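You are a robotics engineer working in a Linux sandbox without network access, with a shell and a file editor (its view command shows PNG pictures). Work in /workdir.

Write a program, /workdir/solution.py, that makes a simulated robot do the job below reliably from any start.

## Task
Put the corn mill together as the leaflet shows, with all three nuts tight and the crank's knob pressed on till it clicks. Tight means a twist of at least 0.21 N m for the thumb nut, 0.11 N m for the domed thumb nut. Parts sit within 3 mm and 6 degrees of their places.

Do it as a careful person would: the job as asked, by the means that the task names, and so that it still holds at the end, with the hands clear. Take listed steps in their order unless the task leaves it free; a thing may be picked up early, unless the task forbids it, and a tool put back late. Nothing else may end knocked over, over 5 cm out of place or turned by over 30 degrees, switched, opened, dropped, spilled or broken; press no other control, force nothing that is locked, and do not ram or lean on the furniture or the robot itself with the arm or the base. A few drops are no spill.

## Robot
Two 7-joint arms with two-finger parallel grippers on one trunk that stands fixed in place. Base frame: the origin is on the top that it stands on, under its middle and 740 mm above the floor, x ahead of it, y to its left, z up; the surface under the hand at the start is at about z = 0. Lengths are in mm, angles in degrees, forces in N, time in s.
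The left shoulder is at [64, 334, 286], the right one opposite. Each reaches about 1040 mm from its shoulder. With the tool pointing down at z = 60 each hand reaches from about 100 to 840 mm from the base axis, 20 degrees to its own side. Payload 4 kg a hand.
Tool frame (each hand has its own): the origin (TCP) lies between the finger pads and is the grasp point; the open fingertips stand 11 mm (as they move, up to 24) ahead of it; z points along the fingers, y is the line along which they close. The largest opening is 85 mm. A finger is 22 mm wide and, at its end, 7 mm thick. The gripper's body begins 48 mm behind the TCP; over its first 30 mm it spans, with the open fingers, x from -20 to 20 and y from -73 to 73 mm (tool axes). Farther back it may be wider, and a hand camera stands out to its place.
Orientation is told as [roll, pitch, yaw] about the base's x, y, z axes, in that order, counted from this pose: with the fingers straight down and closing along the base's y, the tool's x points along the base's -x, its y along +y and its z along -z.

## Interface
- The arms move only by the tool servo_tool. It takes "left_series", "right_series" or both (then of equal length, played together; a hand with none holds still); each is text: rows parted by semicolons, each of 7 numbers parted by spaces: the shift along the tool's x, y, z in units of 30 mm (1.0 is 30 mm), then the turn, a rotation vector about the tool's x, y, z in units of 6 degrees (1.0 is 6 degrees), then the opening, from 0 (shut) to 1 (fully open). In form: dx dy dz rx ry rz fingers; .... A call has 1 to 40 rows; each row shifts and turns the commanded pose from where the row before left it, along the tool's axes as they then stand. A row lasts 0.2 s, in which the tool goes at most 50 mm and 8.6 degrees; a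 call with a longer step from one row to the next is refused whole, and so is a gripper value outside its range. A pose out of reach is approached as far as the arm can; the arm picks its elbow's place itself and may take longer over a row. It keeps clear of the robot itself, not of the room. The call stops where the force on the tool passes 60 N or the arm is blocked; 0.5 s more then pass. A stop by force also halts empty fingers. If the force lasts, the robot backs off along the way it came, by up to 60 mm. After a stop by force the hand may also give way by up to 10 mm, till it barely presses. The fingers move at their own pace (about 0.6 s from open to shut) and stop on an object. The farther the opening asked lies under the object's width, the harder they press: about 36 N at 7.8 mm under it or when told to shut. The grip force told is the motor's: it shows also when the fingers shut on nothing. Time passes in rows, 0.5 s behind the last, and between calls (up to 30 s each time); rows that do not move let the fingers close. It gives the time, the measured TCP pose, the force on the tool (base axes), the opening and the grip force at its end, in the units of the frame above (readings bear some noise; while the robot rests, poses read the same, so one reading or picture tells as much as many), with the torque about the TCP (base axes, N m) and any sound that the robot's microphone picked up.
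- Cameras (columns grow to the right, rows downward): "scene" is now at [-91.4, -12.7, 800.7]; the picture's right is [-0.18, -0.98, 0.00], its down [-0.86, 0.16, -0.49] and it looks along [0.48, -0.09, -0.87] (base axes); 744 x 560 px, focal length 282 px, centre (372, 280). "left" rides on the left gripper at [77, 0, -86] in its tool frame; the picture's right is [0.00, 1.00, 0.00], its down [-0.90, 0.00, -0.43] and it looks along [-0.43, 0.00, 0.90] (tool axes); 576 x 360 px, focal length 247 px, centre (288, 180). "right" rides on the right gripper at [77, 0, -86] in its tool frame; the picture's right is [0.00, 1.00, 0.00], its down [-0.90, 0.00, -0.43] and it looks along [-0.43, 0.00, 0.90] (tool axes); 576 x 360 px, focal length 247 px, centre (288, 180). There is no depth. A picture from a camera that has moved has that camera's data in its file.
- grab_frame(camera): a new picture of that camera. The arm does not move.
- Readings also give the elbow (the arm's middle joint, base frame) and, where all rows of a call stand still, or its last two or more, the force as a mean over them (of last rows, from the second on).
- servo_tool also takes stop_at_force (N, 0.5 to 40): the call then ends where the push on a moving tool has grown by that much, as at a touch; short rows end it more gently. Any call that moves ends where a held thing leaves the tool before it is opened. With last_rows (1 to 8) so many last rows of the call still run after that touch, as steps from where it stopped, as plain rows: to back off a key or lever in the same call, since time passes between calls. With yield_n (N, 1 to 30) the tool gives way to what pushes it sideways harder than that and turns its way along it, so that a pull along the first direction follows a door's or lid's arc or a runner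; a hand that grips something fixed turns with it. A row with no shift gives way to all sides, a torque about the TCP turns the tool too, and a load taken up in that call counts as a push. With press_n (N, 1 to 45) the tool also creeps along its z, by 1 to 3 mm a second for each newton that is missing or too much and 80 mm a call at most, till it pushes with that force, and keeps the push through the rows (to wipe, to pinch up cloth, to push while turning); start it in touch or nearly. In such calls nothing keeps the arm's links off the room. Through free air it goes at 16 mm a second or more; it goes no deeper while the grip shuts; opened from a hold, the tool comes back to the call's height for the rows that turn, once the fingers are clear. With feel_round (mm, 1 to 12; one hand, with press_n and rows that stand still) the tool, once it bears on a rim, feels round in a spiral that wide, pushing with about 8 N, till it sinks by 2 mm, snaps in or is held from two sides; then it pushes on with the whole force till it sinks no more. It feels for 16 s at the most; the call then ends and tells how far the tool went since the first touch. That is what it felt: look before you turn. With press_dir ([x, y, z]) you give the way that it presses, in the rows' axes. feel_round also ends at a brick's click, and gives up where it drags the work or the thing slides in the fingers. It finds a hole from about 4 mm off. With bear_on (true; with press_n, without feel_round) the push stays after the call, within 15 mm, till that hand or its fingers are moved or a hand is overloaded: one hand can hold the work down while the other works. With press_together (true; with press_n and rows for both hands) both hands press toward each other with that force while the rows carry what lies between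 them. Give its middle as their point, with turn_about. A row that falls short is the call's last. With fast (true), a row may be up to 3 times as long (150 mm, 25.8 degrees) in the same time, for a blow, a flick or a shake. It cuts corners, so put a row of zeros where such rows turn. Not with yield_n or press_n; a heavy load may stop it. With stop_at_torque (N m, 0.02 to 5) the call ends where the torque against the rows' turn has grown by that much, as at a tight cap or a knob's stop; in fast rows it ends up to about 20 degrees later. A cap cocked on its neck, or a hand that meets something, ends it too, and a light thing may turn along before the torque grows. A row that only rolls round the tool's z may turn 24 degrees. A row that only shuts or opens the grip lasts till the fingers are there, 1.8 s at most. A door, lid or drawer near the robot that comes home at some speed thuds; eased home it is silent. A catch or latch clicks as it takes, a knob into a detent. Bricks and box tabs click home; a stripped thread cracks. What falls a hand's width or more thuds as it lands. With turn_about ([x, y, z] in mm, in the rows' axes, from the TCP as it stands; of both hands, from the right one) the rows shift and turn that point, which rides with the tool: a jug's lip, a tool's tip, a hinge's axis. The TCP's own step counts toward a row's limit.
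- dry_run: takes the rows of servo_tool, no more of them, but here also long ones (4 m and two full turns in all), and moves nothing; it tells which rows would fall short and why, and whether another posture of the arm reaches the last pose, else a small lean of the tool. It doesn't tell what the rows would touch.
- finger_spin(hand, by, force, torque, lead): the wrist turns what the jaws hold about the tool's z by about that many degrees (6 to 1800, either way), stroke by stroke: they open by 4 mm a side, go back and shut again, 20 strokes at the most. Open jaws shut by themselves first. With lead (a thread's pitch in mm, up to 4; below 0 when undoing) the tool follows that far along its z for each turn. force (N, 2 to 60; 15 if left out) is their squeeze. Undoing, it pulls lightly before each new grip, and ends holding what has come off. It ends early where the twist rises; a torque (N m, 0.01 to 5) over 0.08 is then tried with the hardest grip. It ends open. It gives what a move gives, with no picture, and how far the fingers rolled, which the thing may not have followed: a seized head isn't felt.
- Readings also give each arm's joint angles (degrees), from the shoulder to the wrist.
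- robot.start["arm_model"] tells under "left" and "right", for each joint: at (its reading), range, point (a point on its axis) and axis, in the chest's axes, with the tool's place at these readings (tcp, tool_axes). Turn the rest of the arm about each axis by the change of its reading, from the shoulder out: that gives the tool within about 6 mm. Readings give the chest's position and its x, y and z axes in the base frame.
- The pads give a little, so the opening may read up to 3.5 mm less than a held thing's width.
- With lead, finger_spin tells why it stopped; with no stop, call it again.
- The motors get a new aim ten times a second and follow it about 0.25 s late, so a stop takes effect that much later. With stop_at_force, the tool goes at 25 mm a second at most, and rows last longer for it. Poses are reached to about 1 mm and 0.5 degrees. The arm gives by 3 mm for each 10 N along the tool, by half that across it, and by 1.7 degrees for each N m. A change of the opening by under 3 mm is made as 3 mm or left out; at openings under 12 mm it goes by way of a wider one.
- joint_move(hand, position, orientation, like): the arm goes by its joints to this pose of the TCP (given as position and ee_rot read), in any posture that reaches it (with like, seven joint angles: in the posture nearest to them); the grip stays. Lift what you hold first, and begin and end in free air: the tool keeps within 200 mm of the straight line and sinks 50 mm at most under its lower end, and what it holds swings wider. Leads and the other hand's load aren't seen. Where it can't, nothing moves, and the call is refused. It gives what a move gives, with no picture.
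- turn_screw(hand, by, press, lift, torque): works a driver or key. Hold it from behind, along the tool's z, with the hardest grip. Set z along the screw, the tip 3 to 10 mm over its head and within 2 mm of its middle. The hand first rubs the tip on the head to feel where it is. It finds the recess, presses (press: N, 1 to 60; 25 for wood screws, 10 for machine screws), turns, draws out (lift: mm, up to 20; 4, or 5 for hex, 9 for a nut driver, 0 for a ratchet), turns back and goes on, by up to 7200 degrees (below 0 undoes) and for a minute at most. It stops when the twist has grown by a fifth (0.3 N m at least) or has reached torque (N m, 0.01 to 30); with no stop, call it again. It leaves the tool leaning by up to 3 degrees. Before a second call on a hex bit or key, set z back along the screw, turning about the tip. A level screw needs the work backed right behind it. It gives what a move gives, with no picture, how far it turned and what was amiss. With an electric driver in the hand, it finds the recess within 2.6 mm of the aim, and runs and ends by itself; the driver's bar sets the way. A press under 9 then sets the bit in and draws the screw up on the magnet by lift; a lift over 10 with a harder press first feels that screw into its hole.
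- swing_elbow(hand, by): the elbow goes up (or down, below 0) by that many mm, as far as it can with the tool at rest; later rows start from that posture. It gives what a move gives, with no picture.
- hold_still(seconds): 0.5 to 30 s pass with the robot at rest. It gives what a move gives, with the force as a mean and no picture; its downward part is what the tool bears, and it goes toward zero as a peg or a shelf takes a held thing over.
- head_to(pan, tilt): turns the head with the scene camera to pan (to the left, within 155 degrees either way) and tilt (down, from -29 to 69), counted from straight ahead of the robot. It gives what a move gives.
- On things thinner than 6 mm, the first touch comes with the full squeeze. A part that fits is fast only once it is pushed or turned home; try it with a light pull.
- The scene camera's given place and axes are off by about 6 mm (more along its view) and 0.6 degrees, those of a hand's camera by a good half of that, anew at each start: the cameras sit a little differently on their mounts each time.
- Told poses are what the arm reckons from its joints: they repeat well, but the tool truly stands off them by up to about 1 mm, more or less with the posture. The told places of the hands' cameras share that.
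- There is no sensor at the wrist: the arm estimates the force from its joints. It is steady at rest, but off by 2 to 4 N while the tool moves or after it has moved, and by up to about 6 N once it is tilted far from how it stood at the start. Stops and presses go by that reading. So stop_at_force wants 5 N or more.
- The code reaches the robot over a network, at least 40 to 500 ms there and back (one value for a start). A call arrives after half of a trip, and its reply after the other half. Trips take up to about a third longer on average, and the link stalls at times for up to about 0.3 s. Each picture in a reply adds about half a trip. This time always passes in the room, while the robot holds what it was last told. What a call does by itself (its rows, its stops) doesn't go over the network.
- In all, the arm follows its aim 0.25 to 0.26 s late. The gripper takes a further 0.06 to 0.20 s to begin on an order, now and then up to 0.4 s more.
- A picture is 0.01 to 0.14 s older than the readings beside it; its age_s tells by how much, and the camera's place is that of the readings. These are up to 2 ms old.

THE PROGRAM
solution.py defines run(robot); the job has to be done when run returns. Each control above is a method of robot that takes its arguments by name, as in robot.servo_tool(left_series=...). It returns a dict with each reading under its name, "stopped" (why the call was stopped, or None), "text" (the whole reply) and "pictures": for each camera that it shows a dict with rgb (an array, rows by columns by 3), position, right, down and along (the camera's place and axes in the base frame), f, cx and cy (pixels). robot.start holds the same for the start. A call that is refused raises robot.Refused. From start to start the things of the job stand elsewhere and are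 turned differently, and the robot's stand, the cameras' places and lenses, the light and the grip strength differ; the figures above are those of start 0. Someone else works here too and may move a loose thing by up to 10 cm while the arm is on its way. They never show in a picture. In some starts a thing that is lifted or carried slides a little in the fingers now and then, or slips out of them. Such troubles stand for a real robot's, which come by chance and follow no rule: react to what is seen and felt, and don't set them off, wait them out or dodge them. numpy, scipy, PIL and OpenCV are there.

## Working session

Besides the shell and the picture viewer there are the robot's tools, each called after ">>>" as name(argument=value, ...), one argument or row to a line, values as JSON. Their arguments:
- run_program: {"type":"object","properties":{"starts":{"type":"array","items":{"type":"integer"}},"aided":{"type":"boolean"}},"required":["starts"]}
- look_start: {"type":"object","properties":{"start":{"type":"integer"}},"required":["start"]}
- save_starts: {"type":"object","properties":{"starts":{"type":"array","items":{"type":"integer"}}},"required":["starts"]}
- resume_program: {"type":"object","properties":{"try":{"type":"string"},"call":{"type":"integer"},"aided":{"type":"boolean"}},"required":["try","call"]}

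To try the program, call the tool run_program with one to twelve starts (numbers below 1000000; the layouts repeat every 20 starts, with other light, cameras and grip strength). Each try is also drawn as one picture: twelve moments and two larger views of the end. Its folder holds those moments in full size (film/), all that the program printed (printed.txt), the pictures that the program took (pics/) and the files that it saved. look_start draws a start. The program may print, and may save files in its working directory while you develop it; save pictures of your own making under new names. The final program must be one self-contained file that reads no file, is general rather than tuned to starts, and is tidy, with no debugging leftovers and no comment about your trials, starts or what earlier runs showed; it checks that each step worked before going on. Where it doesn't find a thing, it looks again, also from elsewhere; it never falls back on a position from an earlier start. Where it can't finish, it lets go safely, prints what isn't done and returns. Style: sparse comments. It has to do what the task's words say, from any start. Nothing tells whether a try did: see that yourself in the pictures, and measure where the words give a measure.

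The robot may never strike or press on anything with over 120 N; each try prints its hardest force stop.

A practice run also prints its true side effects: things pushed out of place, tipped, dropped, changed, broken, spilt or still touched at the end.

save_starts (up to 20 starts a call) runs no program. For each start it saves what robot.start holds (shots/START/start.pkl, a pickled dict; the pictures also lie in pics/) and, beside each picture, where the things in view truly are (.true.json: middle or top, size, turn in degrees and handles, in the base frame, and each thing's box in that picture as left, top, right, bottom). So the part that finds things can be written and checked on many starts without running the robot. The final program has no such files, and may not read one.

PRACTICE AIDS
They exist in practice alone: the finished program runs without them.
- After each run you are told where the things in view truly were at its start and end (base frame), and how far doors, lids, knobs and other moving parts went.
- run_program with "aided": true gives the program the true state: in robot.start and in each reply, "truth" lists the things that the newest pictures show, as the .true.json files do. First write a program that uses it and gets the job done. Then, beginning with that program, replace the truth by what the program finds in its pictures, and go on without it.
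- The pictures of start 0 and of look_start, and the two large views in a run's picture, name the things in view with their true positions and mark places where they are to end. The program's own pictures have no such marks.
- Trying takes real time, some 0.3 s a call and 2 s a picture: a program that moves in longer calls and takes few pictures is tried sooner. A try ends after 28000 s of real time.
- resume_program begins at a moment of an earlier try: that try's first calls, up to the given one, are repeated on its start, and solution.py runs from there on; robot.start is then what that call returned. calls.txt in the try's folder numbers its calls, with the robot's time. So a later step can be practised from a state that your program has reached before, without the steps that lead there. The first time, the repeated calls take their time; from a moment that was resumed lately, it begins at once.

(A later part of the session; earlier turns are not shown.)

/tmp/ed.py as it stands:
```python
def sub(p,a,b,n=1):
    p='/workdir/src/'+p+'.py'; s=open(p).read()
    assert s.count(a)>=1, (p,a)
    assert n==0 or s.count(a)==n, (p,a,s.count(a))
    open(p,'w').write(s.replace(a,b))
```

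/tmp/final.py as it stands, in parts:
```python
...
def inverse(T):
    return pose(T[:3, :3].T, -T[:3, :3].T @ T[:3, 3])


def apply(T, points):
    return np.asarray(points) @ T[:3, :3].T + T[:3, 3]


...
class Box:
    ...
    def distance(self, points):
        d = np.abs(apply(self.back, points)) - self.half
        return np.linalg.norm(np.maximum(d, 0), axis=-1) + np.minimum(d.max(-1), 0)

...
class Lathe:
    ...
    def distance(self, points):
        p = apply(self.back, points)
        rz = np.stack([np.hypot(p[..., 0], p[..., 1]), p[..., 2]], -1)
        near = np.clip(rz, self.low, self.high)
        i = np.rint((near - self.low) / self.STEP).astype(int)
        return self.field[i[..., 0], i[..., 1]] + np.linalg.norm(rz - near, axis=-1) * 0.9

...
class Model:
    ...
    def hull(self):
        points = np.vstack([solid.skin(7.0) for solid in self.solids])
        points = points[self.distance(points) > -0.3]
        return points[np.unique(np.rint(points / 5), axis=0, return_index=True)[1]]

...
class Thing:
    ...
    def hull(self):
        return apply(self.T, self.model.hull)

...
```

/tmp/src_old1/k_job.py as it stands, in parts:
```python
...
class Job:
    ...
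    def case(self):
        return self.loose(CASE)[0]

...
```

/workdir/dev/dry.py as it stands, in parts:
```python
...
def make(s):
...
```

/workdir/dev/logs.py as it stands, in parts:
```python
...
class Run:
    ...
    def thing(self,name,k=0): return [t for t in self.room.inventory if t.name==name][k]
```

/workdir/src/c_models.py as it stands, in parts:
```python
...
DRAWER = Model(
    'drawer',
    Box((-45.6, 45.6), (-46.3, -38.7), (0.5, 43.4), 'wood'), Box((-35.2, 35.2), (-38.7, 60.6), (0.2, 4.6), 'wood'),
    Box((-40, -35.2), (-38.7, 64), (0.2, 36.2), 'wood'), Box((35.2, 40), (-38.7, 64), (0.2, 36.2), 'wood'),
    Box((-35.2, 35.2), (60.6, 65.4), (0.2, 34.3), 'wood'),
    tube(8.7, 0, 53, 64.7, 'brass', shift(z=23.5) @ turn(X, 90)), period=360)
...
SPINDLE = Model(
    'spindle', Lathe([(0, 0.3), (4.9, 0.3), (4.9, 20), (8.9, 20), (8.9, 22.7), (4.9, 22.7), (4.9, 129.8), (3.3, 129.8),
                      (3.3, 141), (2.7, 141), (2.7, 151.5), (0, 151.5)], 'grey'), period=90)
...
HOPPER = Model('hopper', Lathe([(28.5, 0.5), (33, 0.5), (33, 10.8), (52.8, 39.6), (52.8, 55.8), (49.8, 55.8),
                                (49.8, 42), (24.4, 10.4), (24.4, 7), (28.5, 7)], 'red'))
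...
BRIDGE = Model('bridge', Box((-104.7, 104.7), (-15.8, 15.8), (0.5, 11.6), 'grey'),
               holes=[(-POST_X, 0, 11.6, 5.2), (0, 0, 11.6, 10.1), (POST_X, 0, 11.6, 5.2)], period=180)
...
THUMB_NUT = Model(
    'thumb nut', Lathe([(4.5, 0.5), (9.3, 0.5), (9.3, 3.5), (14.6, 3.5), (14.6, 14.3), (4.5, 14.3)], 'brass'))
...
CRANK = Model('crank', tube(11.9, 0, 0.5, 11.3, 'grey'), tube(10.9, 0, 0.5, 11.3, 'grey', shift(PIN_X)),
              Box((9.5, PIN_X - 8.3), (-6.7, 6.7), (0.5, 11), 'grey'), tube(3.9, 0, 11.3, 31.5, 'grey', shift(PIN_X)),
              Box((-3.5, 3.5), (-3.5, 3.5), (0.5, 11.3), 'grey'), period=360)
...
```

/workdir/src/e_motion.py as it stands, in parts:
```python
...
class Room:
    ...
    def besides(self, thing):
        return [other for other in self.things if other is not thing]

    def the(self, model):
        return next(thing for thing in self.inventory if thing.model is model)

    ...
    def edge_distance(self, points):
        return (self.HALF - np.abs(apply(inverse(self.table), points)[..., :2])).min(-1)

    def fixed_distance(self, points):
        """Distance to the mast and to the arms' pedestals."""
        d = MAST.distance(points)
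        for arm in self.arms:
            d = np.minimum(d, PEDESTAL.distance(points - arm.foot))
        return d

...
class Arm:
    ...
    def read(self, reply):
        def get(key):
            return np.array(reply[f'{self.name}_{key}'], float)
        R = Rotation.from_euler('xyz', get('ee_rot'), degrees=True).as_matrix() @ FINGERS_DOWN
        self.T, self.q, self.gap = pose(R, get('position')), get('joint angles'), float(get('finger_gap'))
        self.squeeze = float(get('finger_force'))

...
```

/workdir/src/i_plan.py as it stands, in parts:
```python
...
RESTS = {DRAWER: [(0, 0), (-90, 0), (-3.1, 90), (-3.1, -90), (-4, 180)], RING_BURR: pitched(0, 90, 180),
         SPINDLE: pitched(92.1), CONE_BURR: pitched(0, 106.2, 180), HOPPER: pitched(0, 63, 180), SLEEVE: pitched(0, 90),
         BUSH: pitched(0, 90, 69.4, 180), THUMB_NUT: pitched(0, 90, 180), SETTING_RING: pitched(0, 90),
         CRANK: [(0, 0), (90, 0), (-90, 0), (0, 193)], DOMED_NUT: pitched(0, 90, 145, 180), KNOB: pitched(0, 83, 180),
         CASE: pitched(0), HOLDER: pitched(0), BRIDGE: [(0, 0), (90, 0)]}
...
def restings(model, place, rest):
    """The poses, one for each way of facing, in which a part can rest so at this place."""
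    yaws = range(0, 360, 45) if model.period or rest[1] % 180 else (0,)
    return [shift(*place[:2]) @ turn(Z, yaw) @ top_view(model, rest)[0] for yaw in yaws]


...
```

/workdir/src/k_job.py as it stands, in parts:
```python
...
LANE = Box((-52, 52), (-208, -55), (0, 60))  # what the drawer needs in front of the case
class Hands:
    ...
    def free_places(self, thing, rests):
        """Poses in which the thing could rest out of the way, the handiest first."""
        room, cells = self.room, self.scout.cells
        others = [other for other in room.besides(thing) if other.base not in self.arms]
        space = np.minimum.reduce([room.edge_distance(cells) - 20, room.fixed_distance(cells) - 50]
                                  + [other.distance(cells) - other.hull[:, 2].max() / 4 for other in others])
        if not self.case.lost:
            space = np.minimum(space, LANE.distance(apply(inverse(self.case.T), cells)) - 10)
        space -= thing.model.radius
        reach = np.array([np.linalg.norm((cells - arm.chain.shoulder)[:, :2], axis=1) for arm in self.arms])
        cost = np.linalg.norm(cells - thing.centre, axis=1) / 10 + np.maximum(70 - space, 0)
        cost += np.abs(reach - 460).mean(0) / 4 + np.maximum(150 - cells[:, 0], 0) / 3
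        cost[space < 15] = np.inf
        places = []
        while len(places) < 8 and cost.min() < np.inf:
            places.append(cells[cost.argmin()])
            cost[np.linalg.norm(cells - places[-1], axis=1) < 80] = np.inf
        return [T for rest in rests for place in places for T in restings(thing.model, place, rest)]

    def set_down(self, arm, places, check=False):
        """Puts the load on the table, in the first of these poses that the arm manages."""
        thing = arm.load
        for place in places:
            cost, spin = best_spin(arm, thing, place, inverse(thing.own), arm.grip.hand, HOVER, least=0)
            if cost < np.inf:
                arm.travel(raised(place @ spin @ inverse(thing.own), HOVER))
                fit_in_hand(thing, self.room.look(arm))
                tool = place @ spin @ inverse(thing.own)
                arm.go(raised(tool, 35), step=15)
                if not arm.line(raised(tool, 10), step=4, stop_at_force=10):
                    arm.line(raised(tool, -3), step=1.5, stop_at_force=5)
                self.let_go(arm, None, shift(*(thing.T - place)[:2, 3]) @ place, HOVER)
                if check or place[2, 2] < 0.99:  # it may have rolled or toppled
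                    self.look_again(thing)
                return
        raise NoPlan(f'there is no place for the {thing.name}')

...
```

```bash
cd /workdir; cat src/h_find.py src/g_fit.py
```

```text
# ---------------------------------------------------------------- finding things

# Log red and log blue over green, counted from the table's: the two ends of a look's range, and its width.
LOOKS = {'grey': ((0.11, 0.08), (0.15, 0.13), 0.06), 'cream': ((0.10, 0.06), (0.18, -0.08), 0.06),
         'wood': ((0.22, -0.14), (0.50, -0.60), 0.08), 'brass': ((0.10, -0.08), (0.40, -1.00), 0.10),
         'brown': ((0.28, 0.00), (0.70, -0.35), 0.12), 'red': ((0.25, -0.02), (1.70, -0.08), 0.08)}
CELL = 2.0


def colour_masks(view, room):
    """For each look, how well each pixel has it (0 to 255)."""
    log = np.log(view.soft(0.8) + 8)
    chroma, free = log[..., [0, 2]] - log[..., [1]], view.unblocked(0.0)
    table = chroma[::3, ::3][free & (room.edge_distance(view.on_level(view.pixels()[::3, ::3])) > 0)]
    if len(table) < 100:
        return {look: np.zeros(chroma.shape[:2], np.uint8) for look in LOOKS}
    chroma -= np.median(table[table.sum(1) < np.percentile(table.sum(1), 15) + 0.12], 0)
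    foreign, masks = np.clip(np.linalg.norm(chroma, axis=-1) / 0.05 - 1, 0, 1), {}
    for look, (a, b, width) in LOOKS.items():
        way = np.subtract(b, a)
        off = chroma - a - np.clip((chroma - a) @ way / (way @ way), 0, 1)[..., None] * way
        masks[look] = np.exp(-0.5 * np.sum(off ** 2, -1) / width ** 2) * foreign
    masks['grey'] = np.maximum(masks['grey'], view.rgb.min(2) > 235)
    return {look: (255 * mask * view.full_size(free)).astype(np.uint8) for look, mask in masks.items()}


@functools.cache
def top_view(model, angles):
    """The pose of a thing at rest at this roll and pitch, the height of its top, and templates of that top by yaw."""
    rest = turn(X, angles[0]) @ turn(Y, angles[1]) @ shift(*-model.middle)
    rest = raised(rest, -apply(rest, model.hull)[:, 2].min()) if any(angles) else shift(*-model.middle[:2])
    level = abs(rest[2, 2]) > 0.999
    n = math.ceil((np.linalg.norm(apply(rest, model.hull)[:, :2], axis=1).max() + 10) / CELL)
    ticks, levels = np.arange(-n, n + 1) * CELL, np.arange(1.0, apply(rest, model.hull)[:, 2].max(), 1.5)
    heights = np.zeros((len(ticks), len(ticks)))
    for z in levels:
        points = apply(inverse(rest), np.stack(np.meshgrid(ticks, ticks, [z]), -1)[:, :, 0])
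        heights[np.any([s.distance(points) < 0.5 for s in model.solids if s.look == model.look], 0)] = z
    top = (heights > 0).astype(np.float32)
    rim = cv2.dilate(top, np.ones((9, 9))) - cv2.dilate(top, np.ones((3, 3)))
    if model.look == 'grey' and level:  # steel mirrors the table, except on top
        top *= heights > np.percentile(heights[heights > 0], 80) - 3
    template = top / top.sum() - 0.7 * rim / rim.sum()
    period = (model.period or 1) if level else 360
    yaws = np.linspace(0, period, math.ceil(period / min(20, 1000 / model.radius)), endpoint=False)
    turned = [cv2.warpAffine(template, cv2.getRotationMatrix2D((n, n), -yaw, 1), template.shape) for yaw in yaws]
    return rest, np.percentile(heights[top > 0], [50, 90]).mean(), dict(zip(yaws, turned))


def guesses(view, room, model, angles, count):
    """Poses at which the picture has a patch of the thing's colour and shape."""
    rest, level, templates = top_view(model, angles)
    view.masks = view.masks or colour_masks(view, room)
    xs, ys = [np.arange(max(-half, at - 480), min(half, at + 480), CELL)
              for half, at in zip(room.HALF + 40, apply(inverse(room.table), view.eye))]
    points = apply(room.table, np.stack(np.meshgrid(xs, ys, [level]), -1)[:, :, 0])
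    pixels = view.project(points).astype(np.float32)
    plan = cv2.remap(view.masks[model.look], pixels, None, cv2.INTER_LINEAR) / np.float32(255)
    best, yaws, found = np.zeros_like(plan), np.zeros_like(plan), []
    for yaw, template in templates.items():
        answer = cv2.filter2D(plan, -1, template, borderType=cv2.BORDER_CONSTANT)
        yaws[answer > best], best = yaw, np.maximum(best, answer)
    for _ in range(count):
        i, j = np.unravel_index(best.argmax(), best.shape)
        if best[i, j] < 0.2:
            break
        found.append(shift(*points[i, j, :2]) @ turn(Z, yaws[i, j] + heading(room.table[:, 0])) @ rest)
        cv2.circle(best, (int(j), int(i)), round(model.radius / CELL / 2) + 4, 0, -1)
    return found


def spun(thing, degrees):
    """The thing's pose, turned about the upright through its middle."""
    return shift(*thing.centre) @ turn(Z, degrees) @ shift(*-thing.centre) @ thing.T


def has_yaw(thing):
    return bool(thing.model.period) or abs(thing.T[2, 2]) < 0.9


def seek(thing, views, others, reach, turns=(0,)):
    """Slides and turns the thing on its level to where its edges lie best on the pictures'; gives a rough score."""
    best, others = (-1.0, thing.T), [other for other in others if other is not thing]
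    for T in [spun(thing, angle) for angle in turns]:
        trial = Thing(thing.model, T)
        outlines = [Outline(view, trial, others, 3 + thing.model.radius / 20) for view in views]
        outlines = [o for o in outlines if len(o.edges) > 4]
        if outlines:
            step = 1.2 * min(np.linalg.norm(o.view.eye - trial.centre) / o.view.f for o in outlines)
            ticks = np.arange(-math.ceil(reach / step), math.ceil(reach / step) + 1) * step
            shifts = np.stack(np.meshgrid(ticks, ticks, [0]), -1).reshape(-1, 3)
            scores = sum(o.rough_scores(T, shifts) * o.share for o in outlines) / (sum(o.share for o in outlines) + 0.1)
            if scores.max() > best[0]:
                best = scores.max(), shift(*shifts[scores.argmax()]) @ T
    score, thing.T = best
    return score


def settle(thing, views, others, spread=3.0):
    """Fits the thing's place on its level; tells how well the pictures bear it out, and how much of it they show."""
    start, centre = thing.T, thing.centre

    def place(values):
        thing.T = shift(*centre) @ twist([values[0], values[1], 0, 0, 0, values[2]]) @ shift(*-centre) @ start
    outlines = [Outline(view, thing, others) for view in views]
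    turning = min(4, 30 * spread / thing.model.radius) if has_yaw(thing) else 1e-3
    adjust(outlines, place, [spread, spread, turning], (2, 1.3, 1, 0.7))
    return support(outlines)


def support(outlines):
    shares = np.array([o.share for o in outlines])
    return float(shares @ [o.score() for o in outlines] / max(shares.sum(), 1e-6)), float(shares.max(initial=0))


def flips(thing):
    """Turns about the upright that leave the thing's patch of colour much the same."""
    if not has_yaw(thing) or thing.model.period in (90, 180) and abs(thing.T[2, 2]) > 0.9:
        return (0,)
    return (0, 90, 180, 270) if thing.model is DRAWER else (0, 180)


def sightings(view, room, model, angles, count, others):
    """Things of this shape that the picture may show."""
    found = []
    for T in guesses(view, room, model, angles, count):
        guess = Thing(model, T)
        if any(other.distance(guess.centre[None])[0] < -2 for other in others):
            continue
        for flip in flips(guess):
            thing = Thing(model, spun(guess, flip))
            turns = np.arange(-2, 3) * min(8, 300 / model.radius) if has_yaw(thing) else (0,)
            seek(thing, [view], others, 7 + 0.13 * model.radius, turns)
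            score, share = settle(thing, [view], others)
            if score > 0.28 and share > 0.3 and room.has_space_for(thing):
                found.append(thing)
    return found


def poses_near(place, model, angles, views, others):
    """The ways in which a thing that rests so, and faces any way, fits best round this place."""
    start, count = Thing(model, shift(*place[:2]) @ top_view(model, angles)[0]), max(3, round(model.radius / 7))
    turns = np.linspace(0, 360, 8 * count, endpoint=False).reshape(8, count) if has_yaw(start) else [(0,)]
    things = [Thing(model, start.T) for _ in turns]
    scores = [seek(thing, views, others, 4 + 0.3 * model.radius, some) for thing, some in zip(things, turns)]
    return [things[i] for i in np.argsort(scores)[-3:]]


def evidence(thing, views, known):
    """How well the views bear the thing out, counting no edge that lies on a known thing."""
    weight = total = 0.0
    close = close_ups(thing, views)
    for view in views:
        copy = Thing(thing.model, thing.T)
        if view in close:  # from close by, the camera's own error shows
            settle(copy, [view], known, 1.0)
        outline = Outline(view, copy, known)
        count = len(outline.edges)
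        if count:
            behind = view.on_level(outline.pixels(), 1.0)
            for other in known:
                bare = ~other.hides(behind, view.eye, -1.5)
                outline.edges, behind = outline.edges[bare], behind[bare]
            worth = (outline.share * len(outline.edges) / count * 400 / np.linalg.norm(view.eye - thing.centre)) ** 2
            weight, total = weight + worth, total + worth * outline.score()
    return total / (weight + 0.15)


def overlap(thing, other):
    near = np.linalg.norm(thing.centre - other.centre) < thing.model.radius + other.model.radius
    return near and other.distance(thing.hull).min() < -1.5


def close_ups(thing, views):
    return [view for view in views if np.linalg.norm(view.eye - thing.centre) < 270
            and angle_between(view.eye - thing.centre, Z) > 22 and view.shows(thing.hull[::9]).mean() > 0.7]


def showing(thing, views):
    """The views that show the thing; two slanting close-ups are better than all others."""
    close = close_ups(thing, views)
    return close if len(close) > 1 else [view for view in views if view.shows(thing.hull[::9]).mean() > 0.2
                                         and np.linalg.norm(view.eye - thing.centre) < 500 + 2 * thing.model.radius]


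def identify(candidates, views, known, wanted):
    """The candidates that the views bear out best, as many of each kind as are wanted, and the runners-up."""
    distinct, found, wanted = [], [], list(wanted)
    for thing in candidates:
        if not any(thing.model is other.model and same_place(thing, other) for other in distinct):
            settle(thing, showing(thing, views), known)
            distinct.append(thing)
    while True:
        scores = {thing: evidence(thing, showing(thing, views), known + found) for thing in distinct
                  if thing.model in wanted and not any(overlap(thing, other) for other in known + found)}
        distinct = sorted(scores, key=scores.get, reverse=True)
        if not distinct or scores[distinct[0]] < 0.38:
            return found, distinct[:2]
        note('found', distinct[0].name, scores[distinct[0]], distinct[0].centre, distinct[0].T[2, 2], [(round(float(scores[t]), 2), t.name, round(np.linalg.norm(t.centre - distinct[0].centre)), round(float(t.T[2, 2]), 1)) for t in distinct[1:3]])
        found.append(distinct.pop(0))
        wanted.remove(found[-1].model)


def same_place(thing, other):
    return thing.distance(other.hull).max() < 1.5 and (
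        np.abs(thing.T - other.T)[:3, 0 if thing.model.period == 360 else 2].max() < 0.1)


def refit(thing, view, others, spread=3.0):
    """Fits the thing near where it was last seen; tells the score and how much of it the view shows."""
    start = thing.T
    kept = settle(thing, [view], others, spread), thing.T
    thing.T = start
    seek(thing, [view], others, 7, np.arange(-2, 3) * min(4, 120 / thing.model.radius) if has_yaw(thing) else (0,))
    support_ = settle(thing, [view], others)
    if support_[0] < kept[0][0] + 0.08:
        support_, thing.T = kept
    return support_


def fit_along(thing, view, others, place, values):
    """Fits a thing that has one way to move, place(value) being its pose on its base; gives the score and the value."""
    def rough(value):
        thing.own = place(value)
        outline = Outline(view, thing, others, 3.0)
        if len(outline.edges) == 0:
            return 0.0
        return outline.rough_scores(thing.T, np.zeros((1, 3)))[0] * min(1, 4 * outline.share)

    def fit(start):
        def put(more):
            thing.own = place(start + more[0])
        put([0])
        outlines = [Outline(view, thing, others)]
        value = start + adjust(outlines, put, [1.0], (2, 1.3, 1, 0.7))[0]
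        score, share = support(outlines)
        return score * min(1, 4 * share), value
    score, value = max(map(fit, sorted(values, key=rough)[-5:]))
    thing.own = place(value)
    return score, value


def fit_swing(load, view):
    """Notes how far the load has swung round the pads, if it plainly has."""
    arm, start, kept = load.base, load.own, Outline(view, load).score()
    pads = shift(z=fingertip(arm.gap) - 6)
    down = np.sign(np.cross(load.centre - (arm.T @ pads)[:3, 3], -Z) @ arm.T[:3, 1])
    slides = np.array(list(itertools.product(np.arange(-9, 9.1), [0], np.arange(-3, 15.1))))

    def place(x, z, angle):
        load.own = shift(x, 0, z) @ pads @ turn(Y, angle) @ inverse(pads) @ start

    def rough(angle):
        place(0, 0, angle)
        scores = Outline(view, load, (), 4.0).rough_scores(load.T, slides @ arm.T[:3, :3].T)
        return scores.max(), np.r_[slides[scores.argmax(), ::2], angle]

    def fit(values):
        place(*values)
        outlines = [Outline(view, load)]
        adjust(outlines, lambda more: place(*values + more), [2, 2, 2], (2, 1.3, 1, 0.7))
        return support(outlines)[0], load.own
    guessed = sorted(map(rough, down * np.arange(-6, 61, 1.5)), key=first)[-6:]
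    score, load.own = max((fit(values) for _, values in guessed), key=first)
    note('swing', kept, score, rotvec(load.own @ inverse(start))[1], (load.own - start)[:3, 3])
    if abs(rotvec(load.own @ inverse(start))[1]) < 1.5 or score < max(kept + 0.1, 0.4):
        load.own = start


def fit_in_hand(load, view):
    """Notes how far the load has slid down between the fingers, if it plainly has."""
    if load.model is DRAWER:  # it is held off its middle
        fit_swing(load, view)
    start, down, kept = load.own, unit(-load.base.T[2, :3] * [1, 0, 1]), Outline(view, load).score()
    most = np.clip(22 - (apply(start, load.model.hull) @ down).min(), 10, 32)
    score, by = fit_along(load, view, (), lambda by: shift(*by * down) @ start, np.arange(0, most, 0.7))
    note('in hand', load.name, kept, by, score)
    if by < 3 or score < max(kept + 0.1, 0.28):
        load.own = start


def shows_label(view, case, others):
    """Whether the pale label lies where the case's front has it; None if the picture cannot tell."""
    patch = np.array(list(itertools.product(range(55, 92, 4), [-61], range(22, 40, 4))))
    greens = []
    for points in apply(case.T, patch), apply(case.T, patch * [-1, 1, 1]), apply(case.T, patch * [1, 1, 0.5] + 48 * Z):
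        u, v = np.rint(view.project(points[view.shows(points, others)])).astype(int).T
        colour = np.log(view.rgb[v, u] + 8.0)
        greens.append(np.median(colour[:, 1] - colour[:, 0]) if len(u) > 8 else np.nan)
    note('label', np.array(greens))
    return None if np.isnan(greens[0] - np.fmin(*greens[1:])) else bool(greens[0] - np.fmin(*greens[1:]) > 0.17)


def find_leaflet(view, room):
    """The pose of the leaflet, a light sheet full of print that stands on the table; None if there is none."""
    light = np.log(view.soft(0.7).min(2) + 8)
    sheet = cv2.morphologyEx(light, cv2.MORPH_CLOSE, np.ones((9, 9)))
    free = view.full_size(view.unblocked(100.0))
    printed = np.minimum(cv2.blur(np.minimum(sheet - light, 0.3) * free, (11, 11)), 0.1)
    grid = np.array(list(itertools.product(np.linspace(-1, 1, 8), [0], np.linspace(-1, 1, 6))))
    border = np.abs(grid).max(1) == 1

    def best(places, yaw, margin):
        face = turn(Z, yaw) @ LEANING @ shift(z=148.5)
        inner, outer = [view.project(places[:, None] + apply(face, grid * [210 + by, 0, 148.5 + by]))
                        for by in (-margin, margin)]
        inner, outer = [tuple(np.clip(np.rint(p).astype(int), 0, view.size - 1).T[::-1]) for p in (inner, outer)]
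        step = np.clip(sheet[inner] - sheet[outer], -0.15, 0.15) * free[inner] * free[outer]
        scores = (step[border].mean(0) + printed[inner].mean(0)) * (unit(places - view.eye) @ face[:3, 1] > 0.3)
        return scores.max(), places[scores.argmax()].tolist(), yaw
    places = apply(room.table, list(itertools.product(range(-400, 401, 20), range(-600, 601, 20), [0])))
    rough = sorted(best(places, yaw, 25) for yaw in range(0, 360, 10))[-2:]
    around = np.array(list(itertools.product(range(-40, 41, 4), range(-40, 41, 4), [0])))
    score, place, yaw = max(best(place + around, yaw + by, 6) for _, place, yaw in rough for by in range(-12, 13))
    note('leaflet', score)
    return shift(*place) @ turn(Z, yaw) if score > 0.1 else None


class Outline:
    """Those edges of a thing that a view should show."""

    def __init__(self, view, thing, others=(), spacing=2.5, edges=None):
        self.view, self.thing, self.edges, self.share = view, thing, edges, 1.0
        if edges is None:
            eye = apply(inverse(thing.T), view.eye)
            edges = thing.model.edges(eye, spacing * np.linalg.norm(eye - thing.model.middle) / view.f)
            edges = edges[~thing.model.hides(edges[:, :3], eye)]
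            self.edges = edges[view.shows(apply(thing.T, edges[:, :3]), [o for o in others if o is not thing])]
            self.share = len(self.edges) / max(len(edges), 1)

    def pixels(self, T=None):
        T = self.thing.T if T is None else T
        return self.view.project(self.edges[:, :3] @ np.swapaxes(T[..., :3, :3], -1, -2) + T[..., None, :3, 3])

    def normals(self, T=None):
        T = self.thing.T if T is None else T
        along = self.view.project(apply(T, self.edges[:, :3] + 0.1 * self.edges[:, 3:])) - self.pixels(T)
        return unit(along[:, ::-1] * [1, -1])

    def match(self, reach):
        """For each point the picture's nearest clear edge: its pixel, the normal, and how sure it is."""
        pixels, normals, (width, height) = self.pixels(), self.normals(), self.view.size
        offsets = np.arange(-round(4 * reach) - 6, round(4 * reach) + 7) / 2
        probes = np.clip(pixels[:, None] + offsets[:, None] * normals[:, None], 1, [width - 2, height - 2])
        probes[..., 1] += self.view.direction(normals)[:, None] * height
        stacked = self.view.contrast.reshape(-1, width)
        c = cv2.remap(stacked, probes.astype(np.float32), None, cv2.INTER_CUBIC) / View.SCALE
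        before, here, after = c[:, 5:-7], c[:, 6:-6], c[:, 7:-5]
        sure = sureness(here - np.minimum(c[:, :-12], c[:, 12:])) * ((here > before) & (here >= after))
        peaks = offsets[6:-6] + 0.25 * (after - before) / np.maximum(2 * here - before - after, 1e-6)
        nearness = np.exp(-0.5 * (offsets[6:-6] / reach) ** 2)
        best = np.arange(len(c)), np.argmax(sure * np.abs(here) ** 0.25 * nearness, 1)
        return pixels + np.clip(peaks[best], -2 * reach, 2 * reach)[:, None] * normals, normals, sure[best]

    def score(self):
        """The share of the edges that the picture bears out."""
        if len(self.edges) < 8:
            return 0.0
        targets, _, sure = self.match(1.0)
        return float(np.mean(sure * np.exp(-np.sum((targets - self.pixels()) ** 2, 1) / (2 * 0.7 ** 2))))

    def rough_scores(self, T, shifts):
        """Scores of the pose T under many small shifts."""
        poses = np.tile(T, (len(shifts), 1, 1))
        poses[:, :3, 3] += shifts
        u, v = np.clip(np.rint(self.pixels(poses)).astype(int), 0, self.view.size - 1).transpose(2, 0, 1)
        return self.view.ridges[self.view.direction(self.normals(T)), v, u].mean(1) / 255


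def adjust(outlines, place, spread, reaches=(2.5, 1.5, 1.0, 0.7)):
    """Finds the numbers, of the given spread about 0, with which place() lays the outlines on the pictures."""
    outlines, spread = [o for o in outlines if len(o.edges)], np.asarray(spread, float)
    x = np.zeros(len(spread))
    for reach in reaches if outlines else ():
        place(x)
        targets, normals, sure = map(np.concatenate, zip(*[o.match(reach) for o in outlines]))

        def misses(values):
            place(values)
            return np.sum((np.vstack([o.pixels() for o in outlines]) - targets) * normals, 1)
        miss = misses(x)
        J = np.stack([(misses(x + step) - miss) * 100 for step in np.eye(len(x)) / 100], 1)
        step = np.zeros(len(x))
        for _ in range(4):
            weighted = J.T * sure / (1 + ((miss + J @ step) / (0.6 * reach)) ** 2)
            step = -np.linalg.solve(weighted @ J + np.diag(spread ** -2.0), weighted @ miss + x / spread ** 2)
        x += step
    place(x)
    return x


def twist(values):
    """A shift and a turn from six numbers."""
    return shift(*values[:3]) @ turn(values[3:], 1)


def pad_edges():
    """The edges of the wide open finger pads that their camera sees, in the tool frame."""
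    far, near, face, seam, back, root, tip = -9.9, 9.6, 42.25, 45.05, 50.35, -24.9, 9.9
    lines = np.array([[(far, face, root), (far, face, tip)], [(far, face, tip), (near, face, tip)],
                      [(near, face, tip), (near, back, tip)], [(near, seam, root), (near, seam, tip)],
                      [(near, back, root), (near, back, tip)], [(near, seam, root), (near, back, root)]])
    return np.vstack([segment(0.85 * a + 0.15 * b, 0.15 * a + 0.85 * b, 1.0)
                      for side in (-1, 1) for a, b in lines * [1, side, 1]])


def calibrate(arm, views):
    """Finds how the camera sits on the hand from its own open fingers."""
    outlines = [Outline(view, Thing(MAST, view.tool), edges=pad_edges()) for view in views]
    told, across = arm.camera, np.arange(-10, 10.1, 0.5)
    shifts = np.array(list(itertools.product(across, across, range(-18, 19, 2))))

    def place(values):
        arm.camera = told @ twist(values + rough)
        for view in views:
            view.T = view.tool @ arm.camera
    rough = np.zeros(6)
    place(rough)
    rough[:3] = shifts[np.argmax(sum(o.rough_scores(o.thing.T, -shifts @ o.view.T[:3, :3].T) for o in outlines))]
    adjust(outlines, place, [3, 3, 5, 0.2, 0.2, 0.3], (2, 1.5, 1, 1, 0.7))
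    note('calibrated', np.mean([o.score() for o in outlines]))
```

```bash
cd /workdir; export OMP_NUM_THREADS=1 OPENBLAS_NUM_THREADS=1; cat > /tmp/e1.py <<'EOF'
exec(open('/tmp/ed.py').read())
s=open('/workdir/src/k_job.py').read()
a=s.index("        others = [other for other in room.besides(thing) if other.base not in self.arms]")
b=s.index("    def set_down(")
new='''        others = [other for other in room.besides(thing) if other.base not in self.arms]

        def space(points):
            lane = [] if self.case.lost else [LANE.distance(apply(inverse(self.case.T), points)) - 10]
            return np.min([room.edge_distance(points) - 20, room.fixed_distance(points) - 50, *lane]
                          + [other.distance(points) - other.hull[:, 2].max() / 4 for other in others], 0)
        spare = space(cells) - thing.model.radius
        reach = np.array([np.linalg.norm((cells - arm.chain.shoulder)[:, :2], axis=1) for arm in self.arms])
        cost = np.linalg.norm(cells - thing.centre, axis=1) / 10 + np.maximum(70 - spare, 0)
        cost += np.abs(reach - 460).mean(0) / 4 + np.maximum(150 - cells[:, 0], 0) / 3
        cost[spare < 20 - thing.model.radius / 2] = np.inf
        places = []
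        while len(places) < 8 and cost.min() < np.inf:
            places.append(cells[cost.argmin()])
            cost[np.linalg.norm(cells - places[-1], axis=1) < 80] = np.inf
        poses = [T for rest in rests for place in places for T in restings(thing.model, place, rest)]
        return [T for T in poses if space(apply(T, thing.model.hull[::3])).min() > 12]

'''
open('/workdir/src/k_job.py','w').write(s[:a]+new+s[b:])
EOF
python /tmp/e1.py
cat > /tmp/fp.py <<'EOF'
__name__='x'
exec(open('/workdir/dev/dry.py').read())
for s in range(20):
    sim,job=make(s); out=[]
    for m in (DRAWER,SPINDLE,BRIDGE,HOPPER,CRANK,THUMB_NUT):
        th=job.room.the(m)
        if th.lost: out.append('-'); continue
        t0=time.time(); P=job.free_places(th,RESTS[m][:1])
        out.append('%s %d/%d %.1fs'%(m.name,len({tuple(np.round(apply(T,m.middle)[:2])) for T in P}),len(P),time.time()-t0))
    print(s,out,flush=True)
EOF
python /tmp/fp.py
```

```text
0 ['drawer 6/33 0.4s', 'spindle 8/39 0.1s', 'bridge 7/40 0.1s', 'hopper 4/4 0.0s', 'crank 8/60 0.1s', 'thumb nut 8/8 0.0s']
1 ['drawer 7/55 0.1s', 'spindle 8/54 0.1s', 'bridge 5/22 0.1s', 'hopper 7/7 0.0s', 'crank 8/62 0.1s', 'thumb nut 8/8 0.0s']
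2 ['drawer 7/56 0.2s', 'spindle 8/57 0.1s', 'bridge 8/36 0.1s', 'hopper 8/8 0.0s', 'crank 8/64 0.1s', 'thumb nut 8/8 0.0s']
3 ['drawer 7/52 0.2s', 'spindle 7/47 0.1s', 'bridge 7/32 0.2s', 'hopper 8/8 0.0s', 'crank 8/62 0.2s', 'thumb nut 8/8 0.0s']
4 ['drawer 7/43 0.1s', 'spindle 8/50 0.1s', 'bridge 6/28 0.1s', 'hopper 7/7 0.0s', 'crank 8/64 0.1s', 'thumb nut 8/8 0.0s']
5 ['drawer 6/27 0.1s', 'spindle 8/37 0.1s', 'bridge 3/16 0.1s', 'hopper 7/7 0.0s', 'crank 8/64 0.1s', 'thumb nut 8/8 0.0s']
6 ['drawer 8/38 0.1s', 'spindle 8/49 0.1s', 'bridge 7/26 0.1s', 'hopper 7/7 0.0s', 'crank 8/62 0.1s', 'thumb nut 8/8 0.0s']
7 ['drawer 7/45 0.2s', 'spindle 8/50 0.1s', 'bridge 7/36 0.1s', 'hopper 5/5 0.0s', 'crank 8/57 0.1s', 'thumb nut 8/8 0.0s']
8 ['drawer 8/49 0.1s', 'spindle 8/49 0.1s', 'bridge 5/26 0.1s', 'hopper 8/8 0.0s', 'crank 8/63 0.1s', 'thumb nut 8/8 0.0s']
9 ['drawer 6/36 0.1s', 'spindle 8/51 0.1s', 'bridge 6/29 0.2s', 'hopper 7/7 0.0s', 'crank 8/56 0.1s', 'thumb nut 8/8 0.0s']
10 ['drawer 8/49 0.2s', 'spindle 7/38 0.1s', 'bridge 6/22 0.1s', 'hopper 6/6 0.0s', 'crank 8/60 0.1s', 'thumb nut 8/8 0.0s']
11 ['drawer 8/45 0.2s', 'spindle 8/37 0.1s', 'bridge 8/38 0.1s', 'hopper 7/7 0.0s', 'crank 8/64 0.1s', 'thumb nut 8/8 0.0s']
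12 ['drawer 7/46 0.2s', 'spindle 8/42 0.1s', 'bridge 7/38 0.2s', 'hopper 5/5 0.0s', 'crank 8/60 0.1s', 'thumb nut 8/8 0.0s']
13 ['drawer 6/33 0.1s', 'spindle 7/44 0.1s', 'bridge 6/30 0.1s', 'hopper 7/7 0.0s', 'crank 8/58 0.1s', 'thumb nut 8/8 0.0s']
14 ['drawer 7/44 0.1s', 'spindle 8/52 0.1s', 'bridge 5/32 0.1s', 'hopper 7/7 0.0s', 'crank 8/56 0.1s', 'thumb nut 8/8 0.0s']
15 ['drawer 5/34 0.1s', 'spindle 7/46 0.1s', 'bridge 6/32 0.1s', 'hopper 7/7 0.0s', 'crank 8/54 0.1s', 'thumb nut 8/8 0.0s']
16 ['drawer 7/48 0.1s', 'spindle 8/62 0.1s', 'bridge 6/24 0.1s', 'hopper 8/8 0.0s', 'crank 8/59 0.1s', 'thumb nut 8/8 0.0s']
17 ['drawer 6/48 0.1s', 'spindle 8/59 0.1s', 'bridge 6/38 0.1s', 'hopper 7/7 0.0s', 'crank 8/57 0.1s', 'thumb nut 8/8 0.0s']
18 ['drawer 7/40 0.2s', 'spindle 8/48 0.1s', 'bridge 5/28 0.1s', 'hopper 6/6 0.0s', 'crank 8/61 0.1s', 'thumb nut 8/8 0.0s']
19 ['drawer 6/34 0.2s', 'spindle 8/40 0.1s', 'bridge 5/14 0.1s', 'hopper 7/7 0.0s', 'crank 8/57 0.1s', 'thumb nut 8/8 0.0s']
```

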